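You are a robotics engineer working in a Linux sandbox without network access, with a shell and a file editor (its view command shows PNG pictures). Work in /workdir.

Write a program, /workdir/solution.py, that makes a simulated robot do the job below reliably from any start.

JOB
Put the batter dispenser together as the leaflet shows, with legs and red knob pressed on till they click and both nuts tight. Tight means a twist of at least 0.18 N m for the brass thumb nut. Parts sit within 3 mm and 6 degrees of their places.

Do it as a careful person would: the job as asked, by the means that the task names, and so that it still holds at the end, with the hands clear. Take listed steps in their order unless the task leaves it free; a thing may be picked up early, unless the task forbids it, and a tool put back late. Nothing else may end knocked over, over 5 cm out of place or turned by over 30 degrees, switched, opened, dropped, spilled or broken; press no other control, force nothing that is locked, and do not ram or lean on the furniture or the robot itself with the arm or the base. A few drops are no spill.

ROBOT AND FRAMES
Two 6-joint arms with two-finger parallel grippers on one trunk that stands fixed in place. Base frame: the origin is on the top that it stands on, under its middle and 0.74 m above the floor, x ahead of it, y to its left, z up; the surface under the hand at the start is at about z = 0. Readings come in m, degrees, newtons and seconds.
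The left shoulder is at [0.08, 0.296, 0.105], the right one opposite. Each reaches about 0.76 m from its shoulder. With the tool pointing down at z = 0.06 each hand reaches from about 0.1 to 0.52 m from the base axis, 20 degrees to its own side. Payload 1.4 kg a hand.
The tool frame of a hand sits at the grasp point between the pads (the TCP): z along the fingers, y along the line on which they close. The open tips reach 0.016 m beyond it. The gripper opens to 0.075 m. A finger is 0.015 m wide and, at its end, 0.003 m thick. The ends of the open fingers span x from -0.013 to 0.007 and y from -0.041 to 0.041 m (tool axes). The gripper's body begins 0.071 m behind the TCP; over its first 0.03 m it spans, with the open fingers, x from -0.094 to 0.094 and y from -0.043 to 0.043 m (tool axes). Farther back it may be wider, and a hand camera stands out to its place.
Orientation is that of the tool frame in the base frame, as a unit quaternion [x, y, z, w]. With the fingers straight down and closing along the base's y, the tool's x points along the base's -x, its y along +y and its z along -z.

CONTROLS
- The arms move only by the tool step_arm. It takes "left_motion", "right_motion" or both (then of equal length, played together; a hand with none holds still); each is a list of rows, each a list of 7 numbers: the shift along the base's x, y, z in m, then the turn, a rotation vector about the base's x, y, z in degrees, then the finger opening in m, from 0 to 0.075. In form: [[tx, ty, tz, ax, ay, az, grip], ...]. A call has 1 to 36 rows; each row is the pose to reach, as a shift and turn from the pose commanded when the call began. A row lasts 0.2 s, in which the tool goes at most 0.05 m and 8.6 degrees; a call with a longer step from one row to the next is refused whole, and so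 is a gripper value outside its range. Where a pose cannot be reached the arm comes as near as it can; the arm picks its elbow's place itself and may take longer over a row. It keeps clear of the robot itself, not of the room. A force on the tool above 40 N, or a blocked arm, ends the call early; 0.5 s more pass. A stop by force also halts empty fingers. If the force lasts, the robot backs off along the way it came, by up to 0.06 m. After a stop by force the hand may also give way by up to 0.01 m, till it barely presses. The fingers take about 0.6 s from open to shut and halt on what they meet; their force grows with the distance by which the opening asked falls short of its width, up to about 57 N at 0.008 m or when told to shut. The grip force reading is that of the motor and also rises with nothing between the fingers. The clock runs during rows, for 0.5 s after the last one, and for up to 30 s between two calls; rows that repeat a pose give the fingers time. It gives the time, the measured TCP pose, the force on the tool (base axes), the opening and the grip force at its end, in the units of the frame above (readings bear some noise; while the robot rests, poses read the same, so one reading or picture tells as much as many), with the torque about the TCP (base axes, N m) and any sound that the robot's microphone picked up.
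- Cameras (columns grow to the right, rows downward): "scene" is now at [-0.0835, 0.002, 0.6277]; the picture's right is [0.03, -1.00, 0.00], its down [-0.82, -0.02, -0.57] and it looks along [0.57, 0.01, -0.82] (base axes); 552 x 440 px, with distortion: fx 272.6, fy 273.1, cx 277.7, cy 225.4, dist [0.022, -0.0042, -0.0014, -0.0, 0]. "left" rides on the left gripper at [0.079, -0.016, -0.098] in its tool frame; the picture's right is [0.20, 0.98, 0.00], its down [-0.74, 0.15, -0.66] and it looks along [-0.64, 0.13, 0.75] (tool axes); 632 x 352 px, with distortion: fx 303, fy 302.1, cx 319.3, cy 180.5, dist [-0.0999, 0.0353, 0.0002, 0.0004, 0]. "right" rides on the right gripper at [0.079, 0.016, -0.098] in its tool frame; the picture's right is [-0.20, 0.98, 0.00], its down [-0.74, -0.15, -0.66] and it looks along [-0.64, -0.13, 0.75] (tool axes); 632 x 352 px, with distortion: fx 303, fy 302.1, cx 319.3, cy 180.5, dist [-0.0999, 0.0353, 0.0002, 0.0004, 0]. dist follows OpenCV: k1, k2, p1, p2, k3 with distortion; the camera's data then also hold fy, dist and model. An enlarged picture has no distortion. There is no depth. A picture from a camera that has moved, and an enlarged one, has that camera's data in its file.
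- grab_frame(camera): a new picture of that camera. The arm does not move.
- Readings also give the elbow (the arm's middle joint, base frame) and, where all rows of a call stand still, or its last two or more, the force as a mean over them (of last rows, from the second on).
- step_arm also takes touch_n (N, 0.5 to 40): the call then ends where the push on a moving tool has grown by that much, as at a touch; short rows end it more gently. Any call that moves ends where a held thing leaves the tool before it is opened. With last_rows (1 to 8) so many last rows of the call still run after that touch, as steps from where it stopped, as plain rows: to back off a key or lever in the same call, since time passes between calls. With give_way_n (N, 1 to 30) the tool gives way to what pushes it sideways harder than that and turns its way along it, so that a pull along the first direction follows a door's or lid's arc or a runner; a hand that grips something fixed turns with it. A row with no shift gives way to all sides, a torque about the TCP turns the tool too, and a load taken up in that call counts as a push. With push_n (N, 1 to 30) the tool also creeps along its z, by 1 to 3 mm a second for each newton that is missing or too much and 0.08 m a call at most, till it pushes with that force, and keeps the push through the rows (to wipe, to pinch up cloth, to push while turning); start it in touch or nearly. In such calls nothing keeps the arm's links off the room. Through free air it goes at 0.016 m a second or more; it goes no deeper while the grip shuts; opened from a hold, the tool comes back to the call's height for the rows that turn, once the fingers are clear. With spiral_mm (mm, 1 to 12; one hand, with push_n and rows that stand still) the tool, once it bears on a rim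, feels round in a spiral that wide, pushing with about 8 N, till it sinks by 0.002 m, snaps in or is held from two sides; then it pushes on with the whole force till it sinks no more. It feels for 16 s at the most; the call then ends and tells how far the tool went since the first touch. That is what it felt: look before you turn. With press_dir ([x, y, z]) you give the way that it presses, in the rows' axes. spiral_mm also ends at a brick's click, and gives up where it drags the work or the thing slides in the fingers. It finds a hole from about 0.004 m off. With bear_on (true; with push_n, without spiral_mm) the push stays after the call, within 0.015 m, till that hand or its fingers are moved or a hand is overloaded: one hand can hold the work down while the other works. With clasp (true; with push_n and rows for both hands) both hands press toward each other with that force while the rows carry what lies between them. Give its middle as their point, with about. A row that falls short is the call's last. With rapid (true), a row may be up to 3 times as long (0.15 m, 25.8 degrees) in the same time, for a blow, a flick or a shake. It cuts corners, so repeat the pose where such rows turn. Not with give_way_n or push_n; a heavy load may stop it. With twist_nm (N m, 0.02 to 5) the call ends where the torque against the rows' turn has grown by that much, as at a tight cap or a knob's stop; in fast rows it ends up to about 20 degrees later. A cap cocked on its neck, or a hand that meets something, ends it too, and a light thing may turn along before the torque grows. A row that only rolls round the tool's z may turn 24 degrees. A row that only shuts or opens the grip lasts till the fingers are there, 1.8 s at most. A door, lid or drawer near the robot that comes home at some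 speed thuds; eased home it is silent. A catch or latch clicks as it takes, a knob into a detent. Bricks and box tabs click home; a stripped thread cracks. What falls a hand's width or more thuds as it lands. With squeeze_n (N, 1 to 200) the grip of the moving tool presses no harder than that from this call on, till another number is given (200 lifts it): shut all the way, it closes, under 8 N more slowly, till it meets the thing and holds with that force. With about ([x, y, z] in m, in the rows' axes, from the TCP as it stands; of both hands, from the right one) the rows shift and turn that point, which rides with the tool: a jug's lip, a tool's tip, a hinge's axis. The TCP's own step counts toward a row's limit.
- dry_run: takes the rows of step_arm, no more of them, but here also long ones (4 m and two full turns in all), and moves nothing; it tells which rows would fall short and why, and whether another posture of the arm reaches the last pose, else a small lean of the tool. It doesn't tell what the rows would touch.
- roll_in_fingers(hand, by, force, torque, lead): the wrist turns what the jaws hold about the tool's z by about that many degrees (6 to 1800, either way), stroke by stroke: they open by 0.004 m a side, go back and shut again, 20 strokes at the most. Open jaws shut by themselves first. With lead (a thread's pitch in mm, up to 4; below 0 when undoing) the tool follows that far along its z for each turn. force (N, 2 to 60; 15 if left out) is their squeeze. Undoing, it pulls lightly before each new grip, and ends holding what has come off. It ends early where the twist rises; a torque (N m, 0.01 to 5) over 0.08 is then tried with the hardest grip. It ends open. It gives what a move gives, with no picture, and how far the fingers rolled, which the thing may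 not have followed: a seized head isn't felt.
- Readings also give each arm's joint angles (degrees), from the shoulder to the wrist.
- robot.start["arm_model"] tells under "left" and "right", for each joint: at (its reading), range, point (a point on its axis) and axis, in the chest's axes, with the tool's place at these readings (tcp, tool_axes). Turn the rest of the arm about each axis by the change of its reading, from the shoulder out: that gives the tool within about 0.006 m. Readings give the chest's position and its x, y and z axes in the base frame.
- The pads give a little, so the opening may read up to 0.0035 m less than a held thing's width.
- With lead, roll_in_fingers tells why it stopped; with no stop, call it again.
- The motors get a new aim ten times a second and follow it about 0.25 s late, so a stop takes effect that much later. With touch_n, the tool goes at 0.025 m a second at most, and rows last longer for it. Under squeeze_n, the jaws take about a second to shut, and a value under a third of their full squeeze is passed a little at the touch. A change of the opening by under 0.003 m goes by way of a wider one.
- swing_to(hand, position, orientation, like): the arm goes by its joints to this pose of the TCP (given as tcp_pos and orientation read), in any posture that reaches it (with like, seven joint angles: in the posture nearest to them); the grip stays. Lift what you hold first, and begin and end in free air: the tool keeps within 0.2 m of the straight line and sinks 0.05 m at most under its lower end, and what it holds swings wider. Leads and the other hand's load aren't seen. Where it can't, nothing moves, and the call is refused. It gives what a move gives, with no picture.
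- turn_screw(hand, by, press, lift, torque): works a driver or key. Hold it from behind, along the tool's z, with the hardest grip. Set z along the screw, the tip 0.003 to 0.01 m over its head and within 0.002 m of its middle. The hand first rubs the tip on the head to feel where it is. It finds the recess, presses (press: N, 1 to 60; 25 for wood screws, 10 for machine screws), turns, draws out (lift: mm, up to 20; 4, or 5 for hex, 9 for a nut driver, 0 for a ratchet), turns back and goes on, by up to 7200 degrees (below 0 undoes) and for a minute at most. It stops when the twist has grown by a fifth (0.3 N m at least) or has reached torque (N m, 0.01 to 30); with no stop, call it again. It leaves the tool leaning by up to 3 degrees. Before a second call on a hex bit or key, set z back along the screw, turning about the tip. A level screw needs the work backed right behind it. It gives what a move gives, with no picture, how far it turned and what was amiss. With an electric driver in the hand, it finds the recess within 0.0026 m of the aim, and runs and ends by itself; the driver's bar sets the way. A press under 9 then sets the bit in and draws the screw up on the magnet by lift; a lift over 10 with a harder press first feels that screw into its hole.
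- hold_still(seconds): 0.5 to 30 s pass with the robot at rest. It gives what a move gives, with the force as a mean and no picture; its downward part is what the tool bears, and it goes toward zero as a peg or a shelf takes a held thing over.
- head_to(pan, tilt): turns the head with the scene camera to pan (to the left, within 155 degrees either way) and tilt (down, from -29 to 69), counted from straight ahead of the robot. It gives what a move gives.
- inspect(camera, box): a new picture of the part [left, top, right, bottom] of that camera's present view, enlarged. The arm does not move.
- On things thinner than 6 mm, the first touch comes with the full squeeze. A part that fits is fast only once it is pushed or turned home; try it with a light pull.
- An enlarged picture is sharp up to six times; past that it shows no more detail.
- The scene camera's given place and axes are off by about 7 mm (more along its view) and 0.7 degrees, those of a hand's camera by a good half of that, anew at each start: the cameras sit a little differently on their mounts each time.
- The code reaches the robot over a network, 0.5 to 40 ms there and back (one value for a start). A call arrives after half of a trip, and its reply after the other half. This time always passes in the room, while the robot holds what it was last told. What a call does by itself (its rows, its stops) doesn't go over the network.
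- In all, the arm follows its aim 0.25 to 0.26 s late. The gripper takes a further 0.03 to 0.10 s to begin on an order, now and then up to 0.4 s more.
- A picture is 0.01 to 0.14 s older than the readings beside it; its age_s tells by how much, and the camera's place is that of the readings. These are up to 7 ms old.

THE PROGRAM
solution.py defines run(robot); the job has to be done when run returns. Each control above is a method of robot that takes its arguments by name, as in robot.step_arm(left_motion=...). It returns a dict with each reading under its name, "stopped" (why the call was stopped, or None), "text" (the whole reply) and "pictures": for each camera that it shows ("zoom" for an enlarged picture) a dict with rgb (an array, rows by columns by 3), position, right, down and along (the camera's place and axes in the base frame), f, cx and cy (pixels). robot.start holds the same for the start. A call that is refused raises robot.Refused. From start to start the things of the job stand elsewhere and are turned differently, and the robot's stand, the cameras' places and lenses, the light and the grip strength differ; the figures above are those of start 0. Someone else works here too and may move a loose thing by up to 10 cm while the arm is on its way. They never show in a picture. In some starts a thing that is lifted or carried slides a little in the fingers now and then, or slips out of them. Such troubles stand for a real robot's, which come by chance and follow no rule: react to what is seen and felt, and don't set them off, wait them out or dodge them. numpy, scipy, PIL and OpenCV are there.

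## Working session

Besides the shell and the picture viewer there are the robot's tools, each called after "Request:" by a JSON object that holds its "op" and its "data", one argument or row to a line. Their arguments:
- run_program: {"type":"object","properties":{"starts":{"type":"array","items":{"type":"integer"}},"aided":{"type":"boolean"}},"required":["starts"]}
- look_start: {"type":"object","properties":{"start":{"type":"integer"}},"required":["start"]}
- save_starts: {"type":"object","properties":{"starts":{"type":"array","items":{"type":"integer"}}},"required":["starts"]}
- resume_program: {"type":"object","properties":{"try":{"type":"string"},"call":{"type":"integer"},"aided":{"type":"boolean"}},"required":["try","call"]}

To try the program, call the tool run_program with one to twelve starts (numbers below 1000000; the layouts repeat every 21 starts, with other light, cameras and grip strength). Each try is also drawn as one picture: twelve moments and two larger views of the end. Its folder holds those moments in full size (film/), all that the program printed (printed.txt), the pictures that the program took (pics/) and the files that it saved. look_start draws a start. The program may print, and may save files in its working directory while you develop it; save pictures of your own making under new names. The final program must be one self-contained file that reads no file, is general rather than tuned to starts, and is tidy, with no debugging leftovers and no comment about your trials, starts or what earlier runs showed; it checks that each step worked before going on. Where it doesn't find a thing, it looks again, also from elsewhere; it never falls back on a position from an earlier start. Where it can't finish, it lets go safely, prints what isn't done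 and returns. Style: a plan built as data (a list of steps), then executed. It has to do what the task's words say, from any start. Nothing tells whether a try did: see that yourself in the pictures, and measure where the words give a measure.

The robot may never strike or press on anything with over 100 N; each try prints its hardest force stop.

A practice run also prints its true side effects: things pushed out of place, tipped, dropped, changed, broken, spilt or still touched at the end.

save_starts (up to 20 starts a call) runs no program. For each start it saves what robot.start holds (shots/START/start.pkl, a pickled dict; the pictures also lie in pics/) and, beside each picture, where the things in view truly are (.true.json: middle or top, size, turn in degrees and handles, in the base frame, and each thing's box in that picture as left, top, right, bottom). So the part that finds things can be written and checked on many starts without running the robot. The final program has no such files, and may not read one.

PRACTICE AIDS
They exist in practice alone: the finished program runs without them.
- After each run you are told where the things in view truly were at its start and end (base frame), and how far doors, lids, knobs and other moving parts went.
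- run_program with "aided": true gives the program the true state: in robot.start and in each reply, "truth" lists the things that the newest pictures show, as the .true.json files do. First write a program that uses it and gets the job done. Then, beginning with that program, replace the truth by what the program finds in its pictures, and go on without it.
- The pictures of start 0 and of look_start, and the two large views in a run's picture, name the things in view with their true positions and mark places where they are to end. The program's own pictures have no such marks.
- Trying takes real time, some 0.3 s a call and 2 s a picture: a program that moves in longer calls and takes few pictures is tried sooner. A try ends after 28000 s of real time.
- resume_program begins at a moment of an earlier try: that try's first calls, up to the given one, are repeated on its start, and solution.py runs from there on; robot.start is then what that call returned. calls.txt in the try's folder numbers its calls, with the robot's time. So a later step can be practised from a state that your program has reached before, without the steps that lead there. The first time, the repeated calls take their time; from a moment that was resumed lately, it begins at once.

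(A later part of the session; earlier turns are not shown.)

View /workdir/runs/044_start112/film.png

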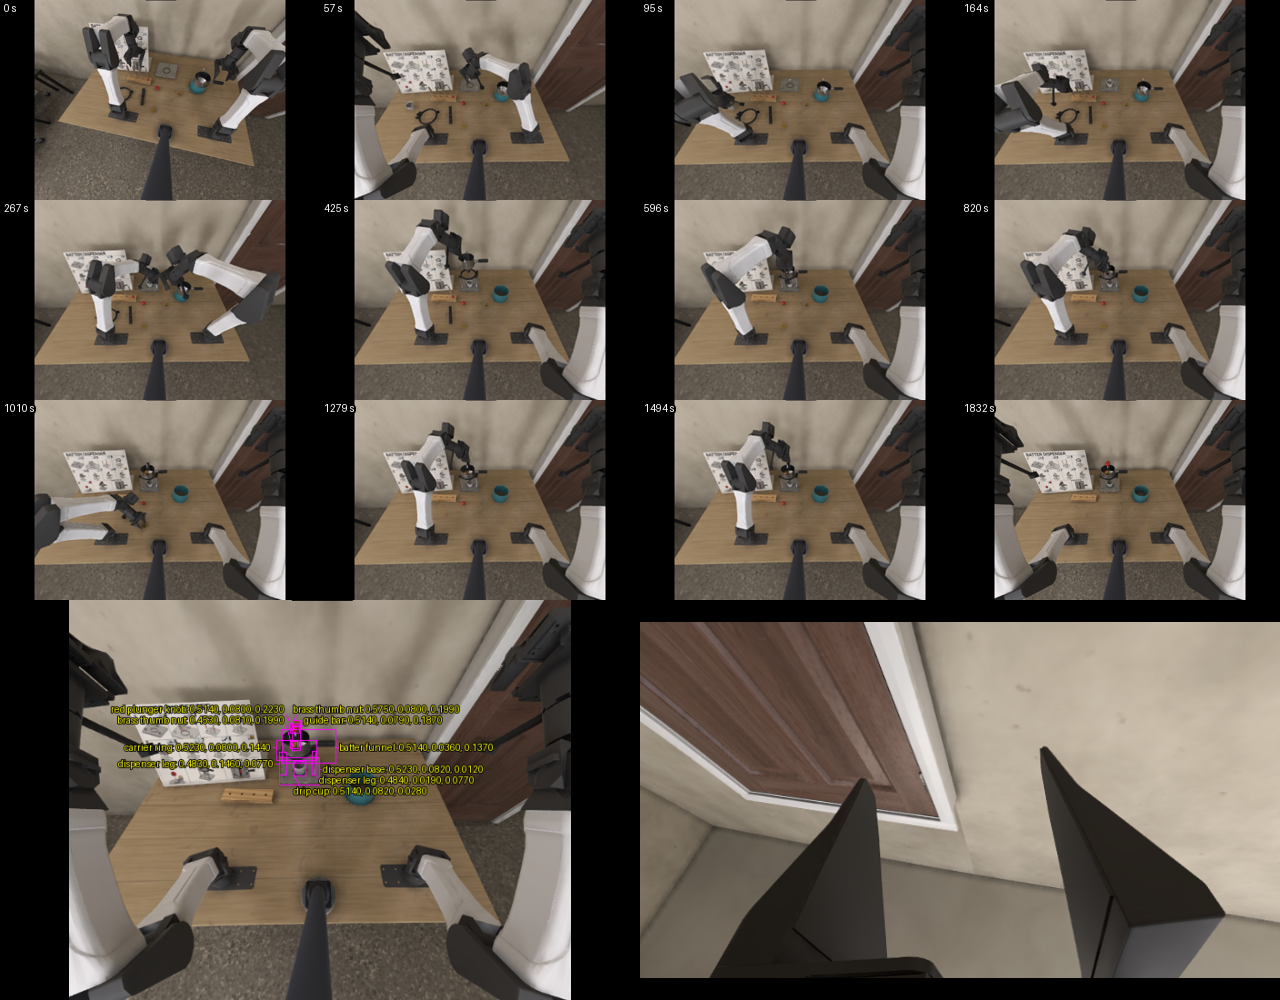

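```bash
cd /workdir && ls runs/044_start112 && for s in 105 106 107 108 109 110 111 112 113 114 115 116; do echo "== $s"; cat runs/044_start$s/printed.txt | head -20; done
```

```text
calls.txt
film
film.png
pics
printed.txt
solution.py
== 105
The dispenser is assembled.
== 106
The dispenser is assembled.
== 107
The dispenser is assembled.
== 108
lay the ring on the legs: the ring is not where it was
set nut 2 on its stud: the nut is not where it was
set nut 2 on its stud: right hand out of reach, approached as far as the arm can
set nut 2 on its stud: right hand out of reach, approached as far as the arm can
The dispenser is assembled.
== 109
find the base and calibrate the arms: the base is not where it was
The dispenser is assembled.
== 110
The dispenser is assembled.
== 111
lay the ring on the legs: the ring is not where it was
The dispenser is assembled.
== 112
set nut 1 on its stud: stopped in row 13 (left hand): the held thing left the tool; the commanded pose is now the measured one
set nut 2 on its stud: stopped in row 9 (left hand): the held thing left the tool; the commanded pose is now the measured one
set nut 2 on its stud: the nut is not where it was
The dispenser is assembled.
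== 113
The dispenser is assembled.
== 114
The dispenser is assembled.
== 115
The dispenser is assembled.
== 116
set the cup into its seat: stopped in row 11 (left hand): the held thing left the tool; the commanded pose is now the measured one
The dispenser is assembled.
```

Request:
{"op": "run_program", "data": {
  "starts": [117,119,120,121,122,123,124,125,126,127,128,129]
}}

```text
start 117: the program ran to its end; ended at 2353 s after 1112 calls; force stops 0; side effects: none; picture: runs/045_start117/film.png
truly, at the start (base frame, m): dispenser base middle [0.209, 0.048, 0.012], turned -52.0 degrees; drip cup middle [0.259, 0.507, 0.018], turned 36.0 degrees; carrier ring middle [0.226, 0.299, 0.014], turned 25.0 degrees; batter funnel middle [0.3, -0.255, 0.07], turned -94.0 degrees; valve plunger middle [0.389, 0.227, 0.078], turned -85.0 degrees; guide bar middle [0.442, 0.013, 0.005], turned 27.0 degrees; dispenser leg middle [0.372, 0.37, 0.075], turned -83.0 degrees; dispenser leg middle [0.378, 0.322, 0.075], turned -83.0 degrees; dispenser leg middle [0.383, 0.274, 0.075], turned -83.0 degrees; brass thumb nut middle [0.381, -0.079, 0.007], turned -162.0 degrees; brass thumb nut middle [0.464, -0.176, 0.007], turned -104.0 degrees; red plunger knob middle [0.126, -0.145, 0.013], turned 23.0 degrees; drying block middle [0.381, 0.298, 0.011], turned -83.0 degrees; funnel rest middle [0.303, -0.211, 0.038], turned -84.0 degrees; dispenser leaflet middle [0.558, 0.403, 0.133], turned -92.0 degrees
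truly, at the end (base frame, m): dispenser base middle [0.209, 0.048, 0.012], turned -52.0 degrees; drip cup middle [0.202, 0.041, 0.028], turned -64.0 degrees; carrier ring middle [0.209, 0.047, 0.144], turned -52.0 degrees; batter funnel middle [0.362, -0.268, 0.035], turned -168.0 degrees; valve plunger middle [0.389, 0.227, 0.078], turned -85.0 degrees; guide bar middle [0.442, 0.013, 0.005], turned 27.0 degrees; dispenser leg middle [0.216, -0.026, 0.077], turned -163.0 degrees; dispenser leg middle [0.256, 0.085, 0.077], turned -137.0 degrees; dispenser leg middle [0.139, 0.074, 0.077], turned -153.0 degrees; brass thumb nut middle [0.381, -0.079, 0.007], turned -162.0 degrees; brass thumb nut middle [0.464, -0.176, 0.007], turned -104.0 degrees; red plunger knob middle [0.126, -0.145, 0.013], turned 23.0 degrees; dispenser leaflet middle [0.558, 0.403, 0.133], turned -92.0 degrees; drying block middle [0.38, 0.298, 0.011], turned -83.0 degrees
lay the ring on the legs: the ring is not where it was
hang the funnel in the ring: stopped in row 9 (right hand): the held thing left the tool; the commanded pose is now the measured one
hang the funnel in the ring: can't find the funnel
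hang the funnel in the ring: can't find the funnel
hang the funnel in the ring: can't find the funnel
hang the funnel in the ring: can't find the funnel
hang the funnel in the ring: can't find the funnel
hang the funnel in the ring: can't find the funnel
hang the funnel in the ring: can't find the funnel
hang the funnel in the ring: can't find the funnel
hang the funnel in the ring: can't find the funnel
Not done: hang the funnel in the ring; stand the plunger in the funnel; lay the bar over plunger and studs; set nut 1 on its stud; tighten nut 1; set nut 2 on its stud; tighten nut 2; press on the knob; take the hands away

start 119: the program ran to its end; ended at 1438 s after 900 calls; force stops 0; side effects: none; picture: runs/045_start119/film.png
truly, at the start (base frame, m): dispenser base middle [0.27, 0.109, 0.012], turned -1.0 degrees; carrier ring middle [0.3, 0.321, 0.014], turned -18.0 degrees; batter funnel middle [0.453, -0.216, 0.07], turned -99.0 degrees; valve plunger middle [0.471, 0.261, 0.078], turned -79.0 degrees; guide bar middle [0.287, -0.177, 0.005], turned -44.0 degrees; dispenser leg middle [0.445, 0.403, 0.075], turned -79.0 degrees; dispenser leg middle [0.454, 0.356, 0.075], turned -79.0 degrees; dispenser leg middle [0.462, 0.309, 0.075], turned -79.0 degrees; brass thumb nut middle [0.142, -0.12, 0.007], turned 76.0 degrees; brass thumb nut middle [0.367, -0.027, 0.007], turned 10.0 degrees; red plunger knob middle [0.474, 0.073, 0.013], turned -11.0 degrees; funnel rest middle [0.459, -0.172, 0.038], turned -89.0 degrees; drying block middle [0.458, 0.332, 0.011], turned -79.0 degrees; dispenser leaflet middle [0.632, 0.382, 0.133], turned -90.0 degrees
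truly, at the end (base frame, m): dispenser base middle [0.27, 0.109, 0.012], turned -2.0 degrees; drip cup middle [0.27, 0.098, 0.028], turned 9.0 degrees; carrier ring middle [0.272, 0.108, 0.144], turned -1.0 degrees; batter funnel middle [0.316, 0.099, 0.137], turned -2.0 degrees; valve plunger middle [0.271, 0.1, 0.146], turned -76.0 degrees; guide bar middle [0.271, 0.1, 0.187], turned 88.0 degrees; dispenser leg middle [0.206, 0.071, 0.077], turned -68.0 degrees; dispenser leg middle [0.272, 0.169, 0.077], turned -131.0 degrees; brass thumb nut middle [0.273, 0.161, 0.199], turned 111.0 degrees; brass thumb nut middle [0.269, 0.039, 0.199], turned -15.0 degrees; red plunger knob middle [0.271, 0.1, 0.223], turned -42.0 degrees
The dispenser is assembled.

start 120: the program ran to its end; ended at 1514 s after 937 calls; force stops 0; side effects: none; picture: runs/045_start120/film.png
truly, at the start (base frame, m): dispenser base middle [0.376, -0.112, 0.012], turned 125.0 degrees; drip cup middle [0.214, 0.354, 0.018], turned 165.0 degrees; carrier ring middle [0.25, 0.156, 0.014], turned 102.0 degrees; batter funnel middle [0.497, -0.409, 0.07], turned -130.0 degrees; valve plunger middle [0.409, 0.141, 0.078], turned -116.0 degrees; guide bar middle [0.276, -0.361, 0.005], turned 172.0 degrees; dispenser leg middle [0.472, 0.271, 0.075], turned -116.0 degrees; dispenser leg middle [0.451, 0.228, 0.075], turned -116.0 degrees; dispenser leg middle [0.43, 0.185, 0.075], turned -116.0 degrees; brass thumb nut middle [0.197, -0.269, 0.007], turned 166.0 degrees; red plunger knob middle [0.551, -0.179, 0.013], turned -107.0 degrees; drying block middle [0.441, 0.206, 0.011], turned -116.0 degrees; funnel rest middle [0.525, -0.375, 0.038], turned -120.0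 degrees; dispenser leaflet middle [0.629, 0.2, 0.133], turned -90.0 degrees
truly, at the end (base frame, m): dispenser base middle [0.376, -0.112, 0.012], turned 125.0 degrees; drip cup middle [0.384, -0.107, 0.028], turned 41.0 degrees; carrier ring middle [0.376, -0.112, 0.144], turned 125.0 degrees; batter funnel middle [0.359, -0.072, 0.137], turned 126.0 degrees; valve plunger middle [0.385, -0.108, 0.146], turned -117.0 degrees; guide bar middle [0.385, -0.109, 0.187], turned -144.0 degrees; dispenser leg middle [0.445, -0.141, 0.077], turned -115.0 degrees; dispenser leg middle [0.327, -0.147, 0.077], turned -144.0 degrees; dispenser leg middle [0.372, -0.038, 0.077], turned -136.0 degrees; brass thumb nut middle [0.335, -0.144, 0.199], turned -100.0 degrees; brass thumb nut middle [0.434, -0.073, 0.199], turned 177.0 degrees; red plunger knob middle [0.385, -0.108, 0.223], turned -120.0 degrees
The dispenser is assembled.

start 121: the program ran to its end; ended at 1418 s after 858 calls; force stops 0; side effects: none; picture: runs/045_start121/film.png
truly, at the start (base frame, m): dispenser base middle [0.272, 0.068, 0.012], turned 4.0 degrees; drip cup middle [0.344, 0.543, 0.018], turned -35.0 degrees; carrier ring middle [0.246, 0.305, 0.014], turned -60.0 degrees; batter funnel middle [0.421, -0.244, 0.07], turned -90.0 degrees; valve plunger middle [0.433, 0.221, 0.078], turned -88.0 degrees; guide bar middle [0.361, -0.078, 0.005], turned 167.0 degrees; dispenser leg middle [0.428, 0.365, 0.075], turned -88.0 degrees; dispenser leg middle [0.43, 0.317, 0.075], turned -88.0 degrees; dispenser leg middle [0.431, 0.269, 0.075], turned -88.0 degrees; brass thumb nut middle [0.26, -0.158, 0.007], turned -146.0 degrees; brass thumb nut middle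 [0.281, -0.413, 0.007], turned 140.0 degrees; red plunger knob middle [0.501, -0.012, 0.013], turned 92.0 degrees; drying block middle [0.431, 0.293, 0.011], turned -88.0 degrees; funnel rest middle [0.421, -0.199, 0.038], turned -80.0 degrees; dispenser leaflet middle [0.579, 0.35, 0.133], turned -90.0 degrees
truly, at the end (base frame, m): dispenser base middle [0.272, 0.068, 0.012], turned 4.0 degrees; drip cup middle [0.273, 0.058, 0.028], turned -122.0 degrees; carrier ring middle [0.274, 0.068, 0.144], turned 4.0 degrees; batter funnel middle [0.319, 0.063, 0.137], turned 5.0 degrees; valve plunger middle [0.275, 0.059, 0.146], turned -97.0 degrees; guide bar middle [0.276, 0.059, 0.187], turned -85.0 degrees; dispenser leg middle [0.339, 0.033, 0.077], turned -137.0 degrees; dispenser leg middle [0.212, 0.024, 0.077], turned -156.0 degrees; dispenser leg middle [0.268, 0.128, 0.077], turned -136.0 degrees; brass thumb nut middle [0.28, -0.002, 0.199], turned 156.0 degrees; brass thumb nut middle [0.27, 0.12, 0.199], turned -85.0 degrees; red plunger knob middle [0.275, 0.059, 0.223], turned 107.0 degrees
set nut 1 on its stud: the nut is not where it was
The dispenser is assembled.

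start 122: the program ran to its end; ended at 2312 s after 1276 calls; force stops 0; side effects: none; picture: runs/045_start122/film.png
truly, at the start (base frame, m): dispenser base middle [0.282, -0.149, 0.012], turned 154.0 degrees; drip cup middle [0.362, 0.112, 0.018], turned 13.0 degrees; carrier ring middle [0.185, 0.087, 0.014], turned -23.0 degrees; batter funnel middle [0.515, -0.481, 0.07], turned -76.0 degrees; valve plunger middle [0.442, 0.037, 0.078], turned -90.0 degrees; guide bar middle [0.325, -0.391, 0.005], turned -11.0 degrees; dispenser leg middle [0.443, 0.181, 0.075], turned -90.0 degrees; dispenser leg middle [0.442, 0.133, 0.075], turned -90.0 degrees; dispenser leg middle [0.442, 0.085, 0.075], turned -90.0 degrees; red plunger knob middle [0.271, -0.655, 0.013], turned 80.0 degrees; funnel rest middle [0.504, -0.438, 0.038], turned -66.0 degrees; drying block middle [0.442, 0.109, 0.011], turned -90.0 degrees; dispenser leaflet middle [0.605, 0.046, 0.133], turned -92.0 degrees
truly, at the end (base frame, m): dispenser base middle [0.282, -0.149, 0.012], turned 154.0 degrees; drip cup middle [0.286, -0.141, 0.028], turned -73.0 degrees; carrier ring middle [0.281, -0.149, 0.144], turned 154.0 degrees; batter funnel middle [0.501, -0.471, 0.07], turned -77.0 degrees; valve plunger middle [0.441, 0.037, 0.078], turned -90.0 degrees; guide bar middle [0.325, -0.391, 0.005], turned -11.0 degrees; dispenser leg middle [0.256, -0.203, 0.077], turned -105.0 degrees; dispenser leg middle [0.356, -0.141, 0.077], turned -136.0 degrees; dispenser leg middle [0.242, -0.086, 0.077], turned -166.0 degrees; brass thumb nut middle [0.197, -0.42, 0.007], turned 112.0 degrees; brass thumb nut middle [0.26, -0.495, 0.007], turned 68.0 degrees
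set the cup into its seat: no clear way for the right arm
hang the funnel in the ring: stopped in row 11 (right hand): the held thing left the tool; the commanded pose is now the measured one
hang the funnel in the ring: can't find the funnel
hang the funnel in the ring: can't find the funnel
hang the funnel in the ring: can't find the funnel
hang the funnel in the ring: can't find the funnel
hang the funnel in the ring: can't find the funnel
hang the funnel in the ring: can't find the funnel
hang the funnel in the ring: can't find the funnel
hang the funnel in the ring: can't find the funnel
hang the funnel in the ring: can't find the funnel
Not done: hang the funnel in the ring; stand the plunger in the funnel; lay the bar over plunger and studs; set nut 1 on its stud; tighten nut 1; set nut 2 on its stud; tighten nut 2; press on the knob; take the hands away

start 123: the program ran to its end; ended at 1510 s after 908 calls; force stops 0; side effects: none; picture: runs/045_start123/film.png
truly, at the start (base frame, m): dispenser base middle [0.423, 0.135, 0.012], turned -97.0 degrees; drip cup middle [0.283, 0.203, 0.018], turned -167.0 degrees; carrier ring middle [0.271, 0.355, 0.014], turned 0.0 degrees; batter funnel middle [0.44, -0.161, 0.07], turned -89.0 degrees; valve plunger middle [0.408, 0.36, 0.078], turned -110.0 degrees; guide bar middle [0.172, 0.114, 0.005], turned 131.0 degrees; dispenser leg middle [0.458, 0.495, 0.075], turned -110.0 degrees; dispenser leg middle [0.441, 0.45, 0.075], turned -110.0 degrees; dispenser leg middle [0.425, 0.405, 0.075], turned -110.0 degrees; brass thumb nut middle [0.152, -0.011, 0.007], turned 161.0 degrees; brass thumb nut middle [0.613, 0.045, 0.007], turned 24.0 degrees; red plunger knob middle [0.284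, -0.048, 0.013], turned 74.0 degrees; funnel rest middle [0.44, -0.116, 0.038], turned -79.0 degrees; drying block middle [0.433, 0.427, 0.011], turned -110.0 degrees; dispenser leaflet middle [0.63, 0.442, 0.133], turned -90.0 degrees
truly, at the end (base frame, m): dispenser base middle [0.423, 0.135, 0.012], turned -97.0 degrees; drip cup middle [0.414, 0.135, 0.028], turned -174.0 degrees; carrier ring middle [0.423, 0.133, 0.144], turned -97.0 degrees; batter funnel middle [0.409, 0.09, 0.137], turned -97.0 degrees; valve plunger middle [0.414, 0.134, 0.146], turned -108.0 degrees; guide bar middle [0.414, 0.134, 0.187], turned -7.0 degrees; dispenser leg middle [0.483, 0.128, 0.077], turned -76.0 degrees; dispenser leg middle [0.376, 0.077, 0.077], turned -87.0 degrees; dispenser leg middle [0.391, 0.203, 0.077], turned -47.0 degrees; brass thumb nut middle [0.353, 0.141, 0.199], turned -129.0 degrees; brass thumb nut middle [0.475, 0.127, 0.199], turned -65.0 degrees; red plunger knob middle [0.414, 0.134, 0.223], turned 41.0 degrees
lay the bar over plunger and studs: left hand out of reach, approached as far as the arm can
press on the knob: the knob is not where it was
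The dispenser is assembled.

start 124: the program ran to its end; ended at 1545 s after 899 calls; force stops 0; side effects: none; picture: runs/045_start124/film.png
truly, at the start (base frame, m): dispenser base middle [0.388, 0.137, 0.012], turned 177.0 degrees; drip cup middle [0.228, 0.366, 0.018], turned -147.0 degrees; carrier ring middle [0.143, 0.141, 0.014], turned 90.0 degrees; batter funnel middle [0.455, -0.188, 0.07], turned -74.0 degrees; valve plunger middle [0.424, 0.326, 0.078], turned -80.0 degrees; guide bar middle [0.546, 0.128, 0.005], turned 73.0 degrees; dispenser leg middle [0.4, 0.468, 0.075], turned -80.0 degrees; dispenser leg middle [0.408, 0.421, 0.075], turned -80.0 degrees; dispenser leg middle [0.416, 0.373, 0.075], turned -80.0 degrees; brass thumb nut middle [0.053, -0.116, 0.007], turned 167.0 degrees; brass thumb nut middle [0.189, -0.129, 0.007], turned -117.0 degrees; red plunger knob middle [0.117, -0.149, 0.013], turned 161.0 degrees; funnel rest middle [0.442, -0.146, 0.038], turned -64.0 degrees; drying block middle [0.412, 0.397, 0.011], turned -80.0 degrees; dispenser leaflet middle [0.616, 0.446, 0.133], turned -92.0 degrees
truly, at the end (base frame, m): dispenser base middle [0.388, 0.137, 0.012], turned 177.0 degrees; drip cup middle [0.39, 0.146, 0.028], turned 141.0 degrees; carrier ring middle [0.387, 0.138, 0.144], turned 178.0 degrees; batter funnel middle [0.343, 0.148, 0.137], turned 179.0 degrees; valve plunger middle [0.388, 0.147, 0.146], turned -79.0 degrees; guide bar middle [0.388, 0.148, 0.187], turned 89.0 degrees; dispenser leg middle [0.453, 0.174, 0.077], turned -52.0 degrees; dispenser leg middle [0.386, 0.077, 0.077], turned -103.0 degrees; dispenser leg middle [0.327, 0.179, 0.077], turned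 -112.0 degrees; brass thumb nut middle [0.386, 0.087, 0.198], turned -79.0 degrees; brass thumb nut middle [0.388, 0.209, 0.199], turned -32.0 degrees; red plunger knob middle [0.388, 0.147, 0.223], turned -122.0 degrees
The dispenser is assembled.

start 125: the program ran to its end; ended at 1614 s after 1008 calls; force stops 0; side effects: none; picture: runs/045_start125/film.png
truly, at the start (base frame, m): dispenser base middle [0.298, 0.247, 0.012], turned -86.0 degrees; drip cup middle [0.23, 0.627, 0.018], turned -133.0 degrees; carrier ring middle [0.067, 0.452, 0.014], turned 77.0 degrees; batter funnel middle [0.44, -0.009, 0.07], turned -119.0 degrees; valve plunger middle [0.427, 0.479, 0.078], turned -65.0 degrees; guide bar middle [0.18, 0.035, 0.005], turned -80.0 degrees; dispenser leg middle [0.366, 0.61, 0.075], turned -65.0 degrees; dispenser leg middle [0.387, 0.566, 0.075], turned -65.0 degrees; dispenser leg middle [0.407, 0.523, 0.075], turned -65.0 degrees; brass thumb nut middle [0.085, -0.106, 0.007], turned 97.0 degrees; brass thumb nut middle [0.241, -0.075, 0.007], turned -40.0 degrees; red plunger knob middle [0.16, -0.145, 0.013], turned 18.0 degrees; drying block middle [0.397, 0.544, 0.011], turned -65.0 degrees; funnel rest middle [0.462, 0.029, 0.038], turned -109.0 degrees; dispenser leaflet middle [0.579, 0.55, 0.133], turned -90.0 degrees
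truly, at the end (base frame, m): dispenser base middle [0.298, 0.247, 0.012], turned -86.0 degrees; drip cup middle [0.289, 0.246, 0.028], turned 150.0 degrees; carrier ring middle [0.297, 0.246, 0.144], turned -86.0 degrees; batter funnel middle [0.291, 0.202, 0.137], turned -85.0 degrees; valve plunger middle [0.287, 0.246, 0.146], turned -74.0 degrees; guide bar middle [0.287, 0.245, 0.187], turned 5.0 degrees; dispenser leg middle [0.358, 0.252, 0.077], turned -115.0 degrees; dispenser leg middle [0.263, 0.181, 0.077], turned -135.0 degrees; dispenser leg middle [0.254, 0.307, 0.077], turned -76.0 degrees; brass thumb nut middle [0.226, 0.241, 0.199], turned 16.0 degrees; brass thumb nut middle [0.348, 0.251, 0.199], turned 21.0 degrees; red plunger knob middle [0.287, 0.246, 0.223], turned 141.0 degrees
The dispenser is assembled.

start 126: the program ran to its end; ended at 1439 s after 857 calls; force stops 0; side effects: none; picture: runs/045_start126/film.png
truly, at the start (base frame, m): dispenser base middle [0.255, -0.029, 0.012], turned -108.0 degrees; drip cup middle [0.282, 0.394, 0.018], turned 159.0 degrees; carrier ring middle [0.257, 0.241, 0.014], turned -72.0 degrees; batter funnel middle [0.52, -0.265, 0.07], turned -127.0 degrees; valve plunger middle [0.435, 0.16, 0.078], turned -81.0 degrees; guide bar middle [0.354, -0.339, 0.005], turned -79.0 degrees; dispenser leg middle [0.412, 0.302, 0.075], turned -81.0 degrees; dispenser leg middle [0.424, 0.25, 0.075], turned -81.0 degrees; dispenser leg middle [0.427, 0.207, 0.075], turned -81.0 degrees; brass thumb nut middle [0.086, -0.142, 0.007], turned 37.0 degrees; brass thumb nut middle [0.274, -0.259, 0.007], turned 61.0 degrees; red plunger knob middle [0.426, -0.09, 0.013], turned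 143.0 degrees; drying block middle [0.423, 0.231, 0.011], turned -81.0 degrees; funnel rest middle [0.547, -0.229, 0.038], turned -117.0 degrees; dispenser leaflet middle [0.614, 0.341, 0.133], turned -93.0 degrees
truly, at the end (base frame, m): dispenser base middle [0.255, -0.029, 0.012], turned -108.0 degrees; drip cup middle [0.245, -0.027, 0.028], turned 81.0 degrees; carrier ring middle [0.254, -0.029, 0.144], turned -107.0 degrees; batter funnel middle [0.233, -0.067, 0.137], turned -108.0 degrees; valve plunger middle [0.247, -0.024, 0.146], turned -96.0 degrees; guide bar middle [0.246, -0.025, 0.187], turned -18.0 degrees; dispenser leg middle [0.312, -0.047, 0.077], turned -78.0 degrees; dispenser leg middle [0.198, -0.077, 0.077], turned -111.0 degrees; dispenser leg middle [0.236, 0.044, 0.077], turned -157.0 degrees; brass thumb nut middle [0.188, -0.006, 0.199], turned 58.0 degrees; brass thumb nut middle [0.305, -0.043, 0.199], turned 11.0 degrees; red plunger knob middle [0.247, -0.024, 0.223], turned 146.0 degrees
The dispenser is assembled.

start 127: the program ran to its end; ended at 1553 s after 935 calls; force stops 0; side effects: none; picture: runs/045_start127/film.png
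truly, at the start (base frame, m): dispenser base middle [0.432, 0.051, 0.012], turned -91.0 degrees; drip cup middle [0.332, 0.498, 0.018], turned 8.0 degrees; carrier ring middle [0.262, 0.302, 0.014], turned -78.0 degrees; batter funnel middle [0.497, -0.238, 0.07], turned -118.0 degrees; valve plunger middle [0.43, 0.247, 0.078], turned -103.0 degrees; guide bar middle [0.189, 0.08, 0.005], turned 112.0 degrees; dispenser leg middle [0.463, 0.387, 0.075], turned -103.0 degrees; dispenser leg middle [0.452, 0.34, 0.075], turned -103.0 degrees; dispenser leg middle [0.441, 0.293, 0.075], turned -103.0 degrees; brass thumb nut middle [0.233, -0.055, 0.007], turned 86.0 degrees; brass thumb nut middle [0.278, -0.036, 0.007], turned 91.0 degrees; funnel rest middle [0.518, -0.199, 0.038], turned -108.0 degrees; drying block middle [0.447, 0.317, 0.011], turned -103.0 degrees; dispenser leaflet middle [0.616, 0.366, 0.133], turned -91.0 degrees
truly, at the end (base frame, m): dispenser base middle [0.432, 0.051, 0.012], turned -91.0 degrees; drip cup middle [0.422, 0.05, 0.028], turned -63.0 degrees; carrier ring middle [0.431, 0.049, 0.144], turned -91.0 degrees; batter funnel middle [0.421, 0.005, 0.137], turned -92.0 degrees; valve plunger middle [0.423, 0.049, 0.146], turned -103.0 degrees; guide bar middle [0.423, 0.049, 0.187], turned 179.0 degrees; dispenser leg middle [0.391, -0.012, 0.077], turned -91.0 degrees; dispenser leg middle [0.394, 0.115, 0.077], turned -141.0 degrees; brass thumb nut middle [0.483, 0.048, 0.199], turned 91.0 degrees; brass thumb nut middle [0.361, 0.051, 0.199], turned 94.0 degrees; red plunger knob middle [0.423, 0.049, 0.223], turned -86.0 degrees
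The dispenser is assembled.

start 128: the program ran to its end; ended at 1528 s after 926 calls; force stops 0; side effects: none; picture: runs/045_start128/film.png
truly, at the start (base frame, m): dispenser base middle [0.349, 0.239, 0.012], turned 86.0 degrees; drip cup middle [0.174, 0.226, 0.018], turned -167.0 degrees; carrier ring middle [0.148, 0.488, 0.014], turned 59.0 degrees; batter funnel middle [0.37, -0.055, 0.07], turned -100.0 degrees; valve plunger middle [0.352, 0.446, 0.078], turned -114.0 degrees; guide bar middle [0.146, 0.04, 0.005], turned 26.0 degrees; dispenser leg middle [0.411, 0.578, 0.075], turned -114.0 degrees; dispenser leg middle [0.391, 0.534, 0.075], turned -114.0 degrees; dispenser leg middle [0.371, 0.49, 0.075], turned -114.0 degrees; brass thumb nut middle [0.274, -0.21, 0.007], turned 55.0 degrees; brass thumb nut middle [0.219, -0.094, 0.007], turned 177.0 degrees; red plunger knob middle [0.287, 0.104, 0.013], turned 122.0 degrees; drying block middle [0.381, 0.512, 0.011], turned -114.0 degrees; funnel rest middle [0.377, -0.012, 0.038], turned -90.0 degrees; dispenser leaflet middle [0.57, 0.552, 0.133], turned -88.0 degrees
truly, at the end (base frame, m): dispenser base middle [0.349, 0.239, 0.012], turned 86.0 degrees; drip cup middle [0.359, 0.238, 0.028], turned -93.0 degrees; carrier ring middle [0.35, 0.24, 0.144], turned 85.0 degrees; batter funnel middle [0.363, 0.282, 0.137], turned 85.0 degrees; valve plunger middle [0.36, 0.238, 0.146], turned -129.0 degrees; guide bar middle [0.359, 0.238, 0.187], turned 175.0 degrees; dispenser leg middle [0.383, 0.172, 0.077], turned -33.0 degrees; dispenser leg middle [0.289, 0.243, 0.077], turned -155.0 degrees; brass thumb nut middle [0.298, 0.243, 0.199], turned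 96.0 degrees; brass thumb nut middle [0.42, 0.233, 0.199], turned -102.0 degrees; red plunger knob middle [0.36, 0.238, 0.223], turned 96.0 degrees
The dispenser is assembled.

start 129: the program ran to its end; ended at 1681 s after 960 calls; force stops 0; side effects: none; picture: runs/045_start129/film.png
truly, at the start (base frame, m): dispenser base middle [0.417, -0.23, 0.012], turned -166.0 degrees; drip cup middle [0.35, 0.188, 0.018], turned 168.0 degrees; carrier ring middle [0.195, -0.032, 0.014], turned -104.0 degrees; batter funnel middle [0.434, -0.483, 0.07], turned -113.0 degrees; valve plunger middle [0.436, -0.029, 0.078], turned -95.0 degrees; guide bar middle [0.181, -0.27, 0.005], turned 44.0 degrees; dispenser leg middle [0.449, 0.115, 0.075], turned -95.0 degrees; dispenser leg middle [0.445, 0.067, 0.075], turned -95.0 degrees; dispenser leg middle [0.441, 0.019, 0.075], turned -95.0 degrees; brass thumb nut middle [0.155, -0.498, 0.007], turned -57.0 degrees; red plunger knob middle [0.282, -0.652, 0.013], turned -77.0 degrees; funnel rest middle [0.452, -0.442, 0.038], turned -103.0 degrees; drying block middle [0.443, 0.043, 0.011], turned -95.0 degrees; dispenser leaflet middle [0.631, 0.136, 0.133], turned -90.0 degrees
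truly, at the end (base frame, m): dispenser base middle [0.417, -0.23, 0.012], turned -166.0 degrees; drip cup middle [0.415, -0.221, 0.028], turned 69.0 degrees; carrier ring middle [0.416, -0.229, 0.144], turned -167.0 degrees; batter funnel middle [0.373, -0.23, 0.137], turned -166.0 degrees; valve plunger middle [0.416, -0.22, 0.146], turned -84.0 degrees; guide bar middle [0.415, -0.219, 0.187], turned 104.0 degrees; dispenser leg middle [0.469, -0.176, 0.077], turned -165.0 degrees; dispenser leg middle [0.431, -0.288, 0.077], turned -126.0 degrees; dispenser leg middle [0.346, -0.206, 0.077], turned -76.0 degrees; brass thumb nut middle [0.431, -0.279, 0.199], turned 52.0 degrees; brass thumb nut middle [0.401, -0.16, 0.199], turned -59.0 degrees; red plunger knob middle [0.416, -0.22, 0.223], turned -64.0 degrees
clear the room round the base: stopped in row 21 (left hand): the held thing left the tool; the commanded pose is now the measured one
set nut 2 on its stud: right hand out of reach, approached as far as the arm can
The dispenser is assembled.
```

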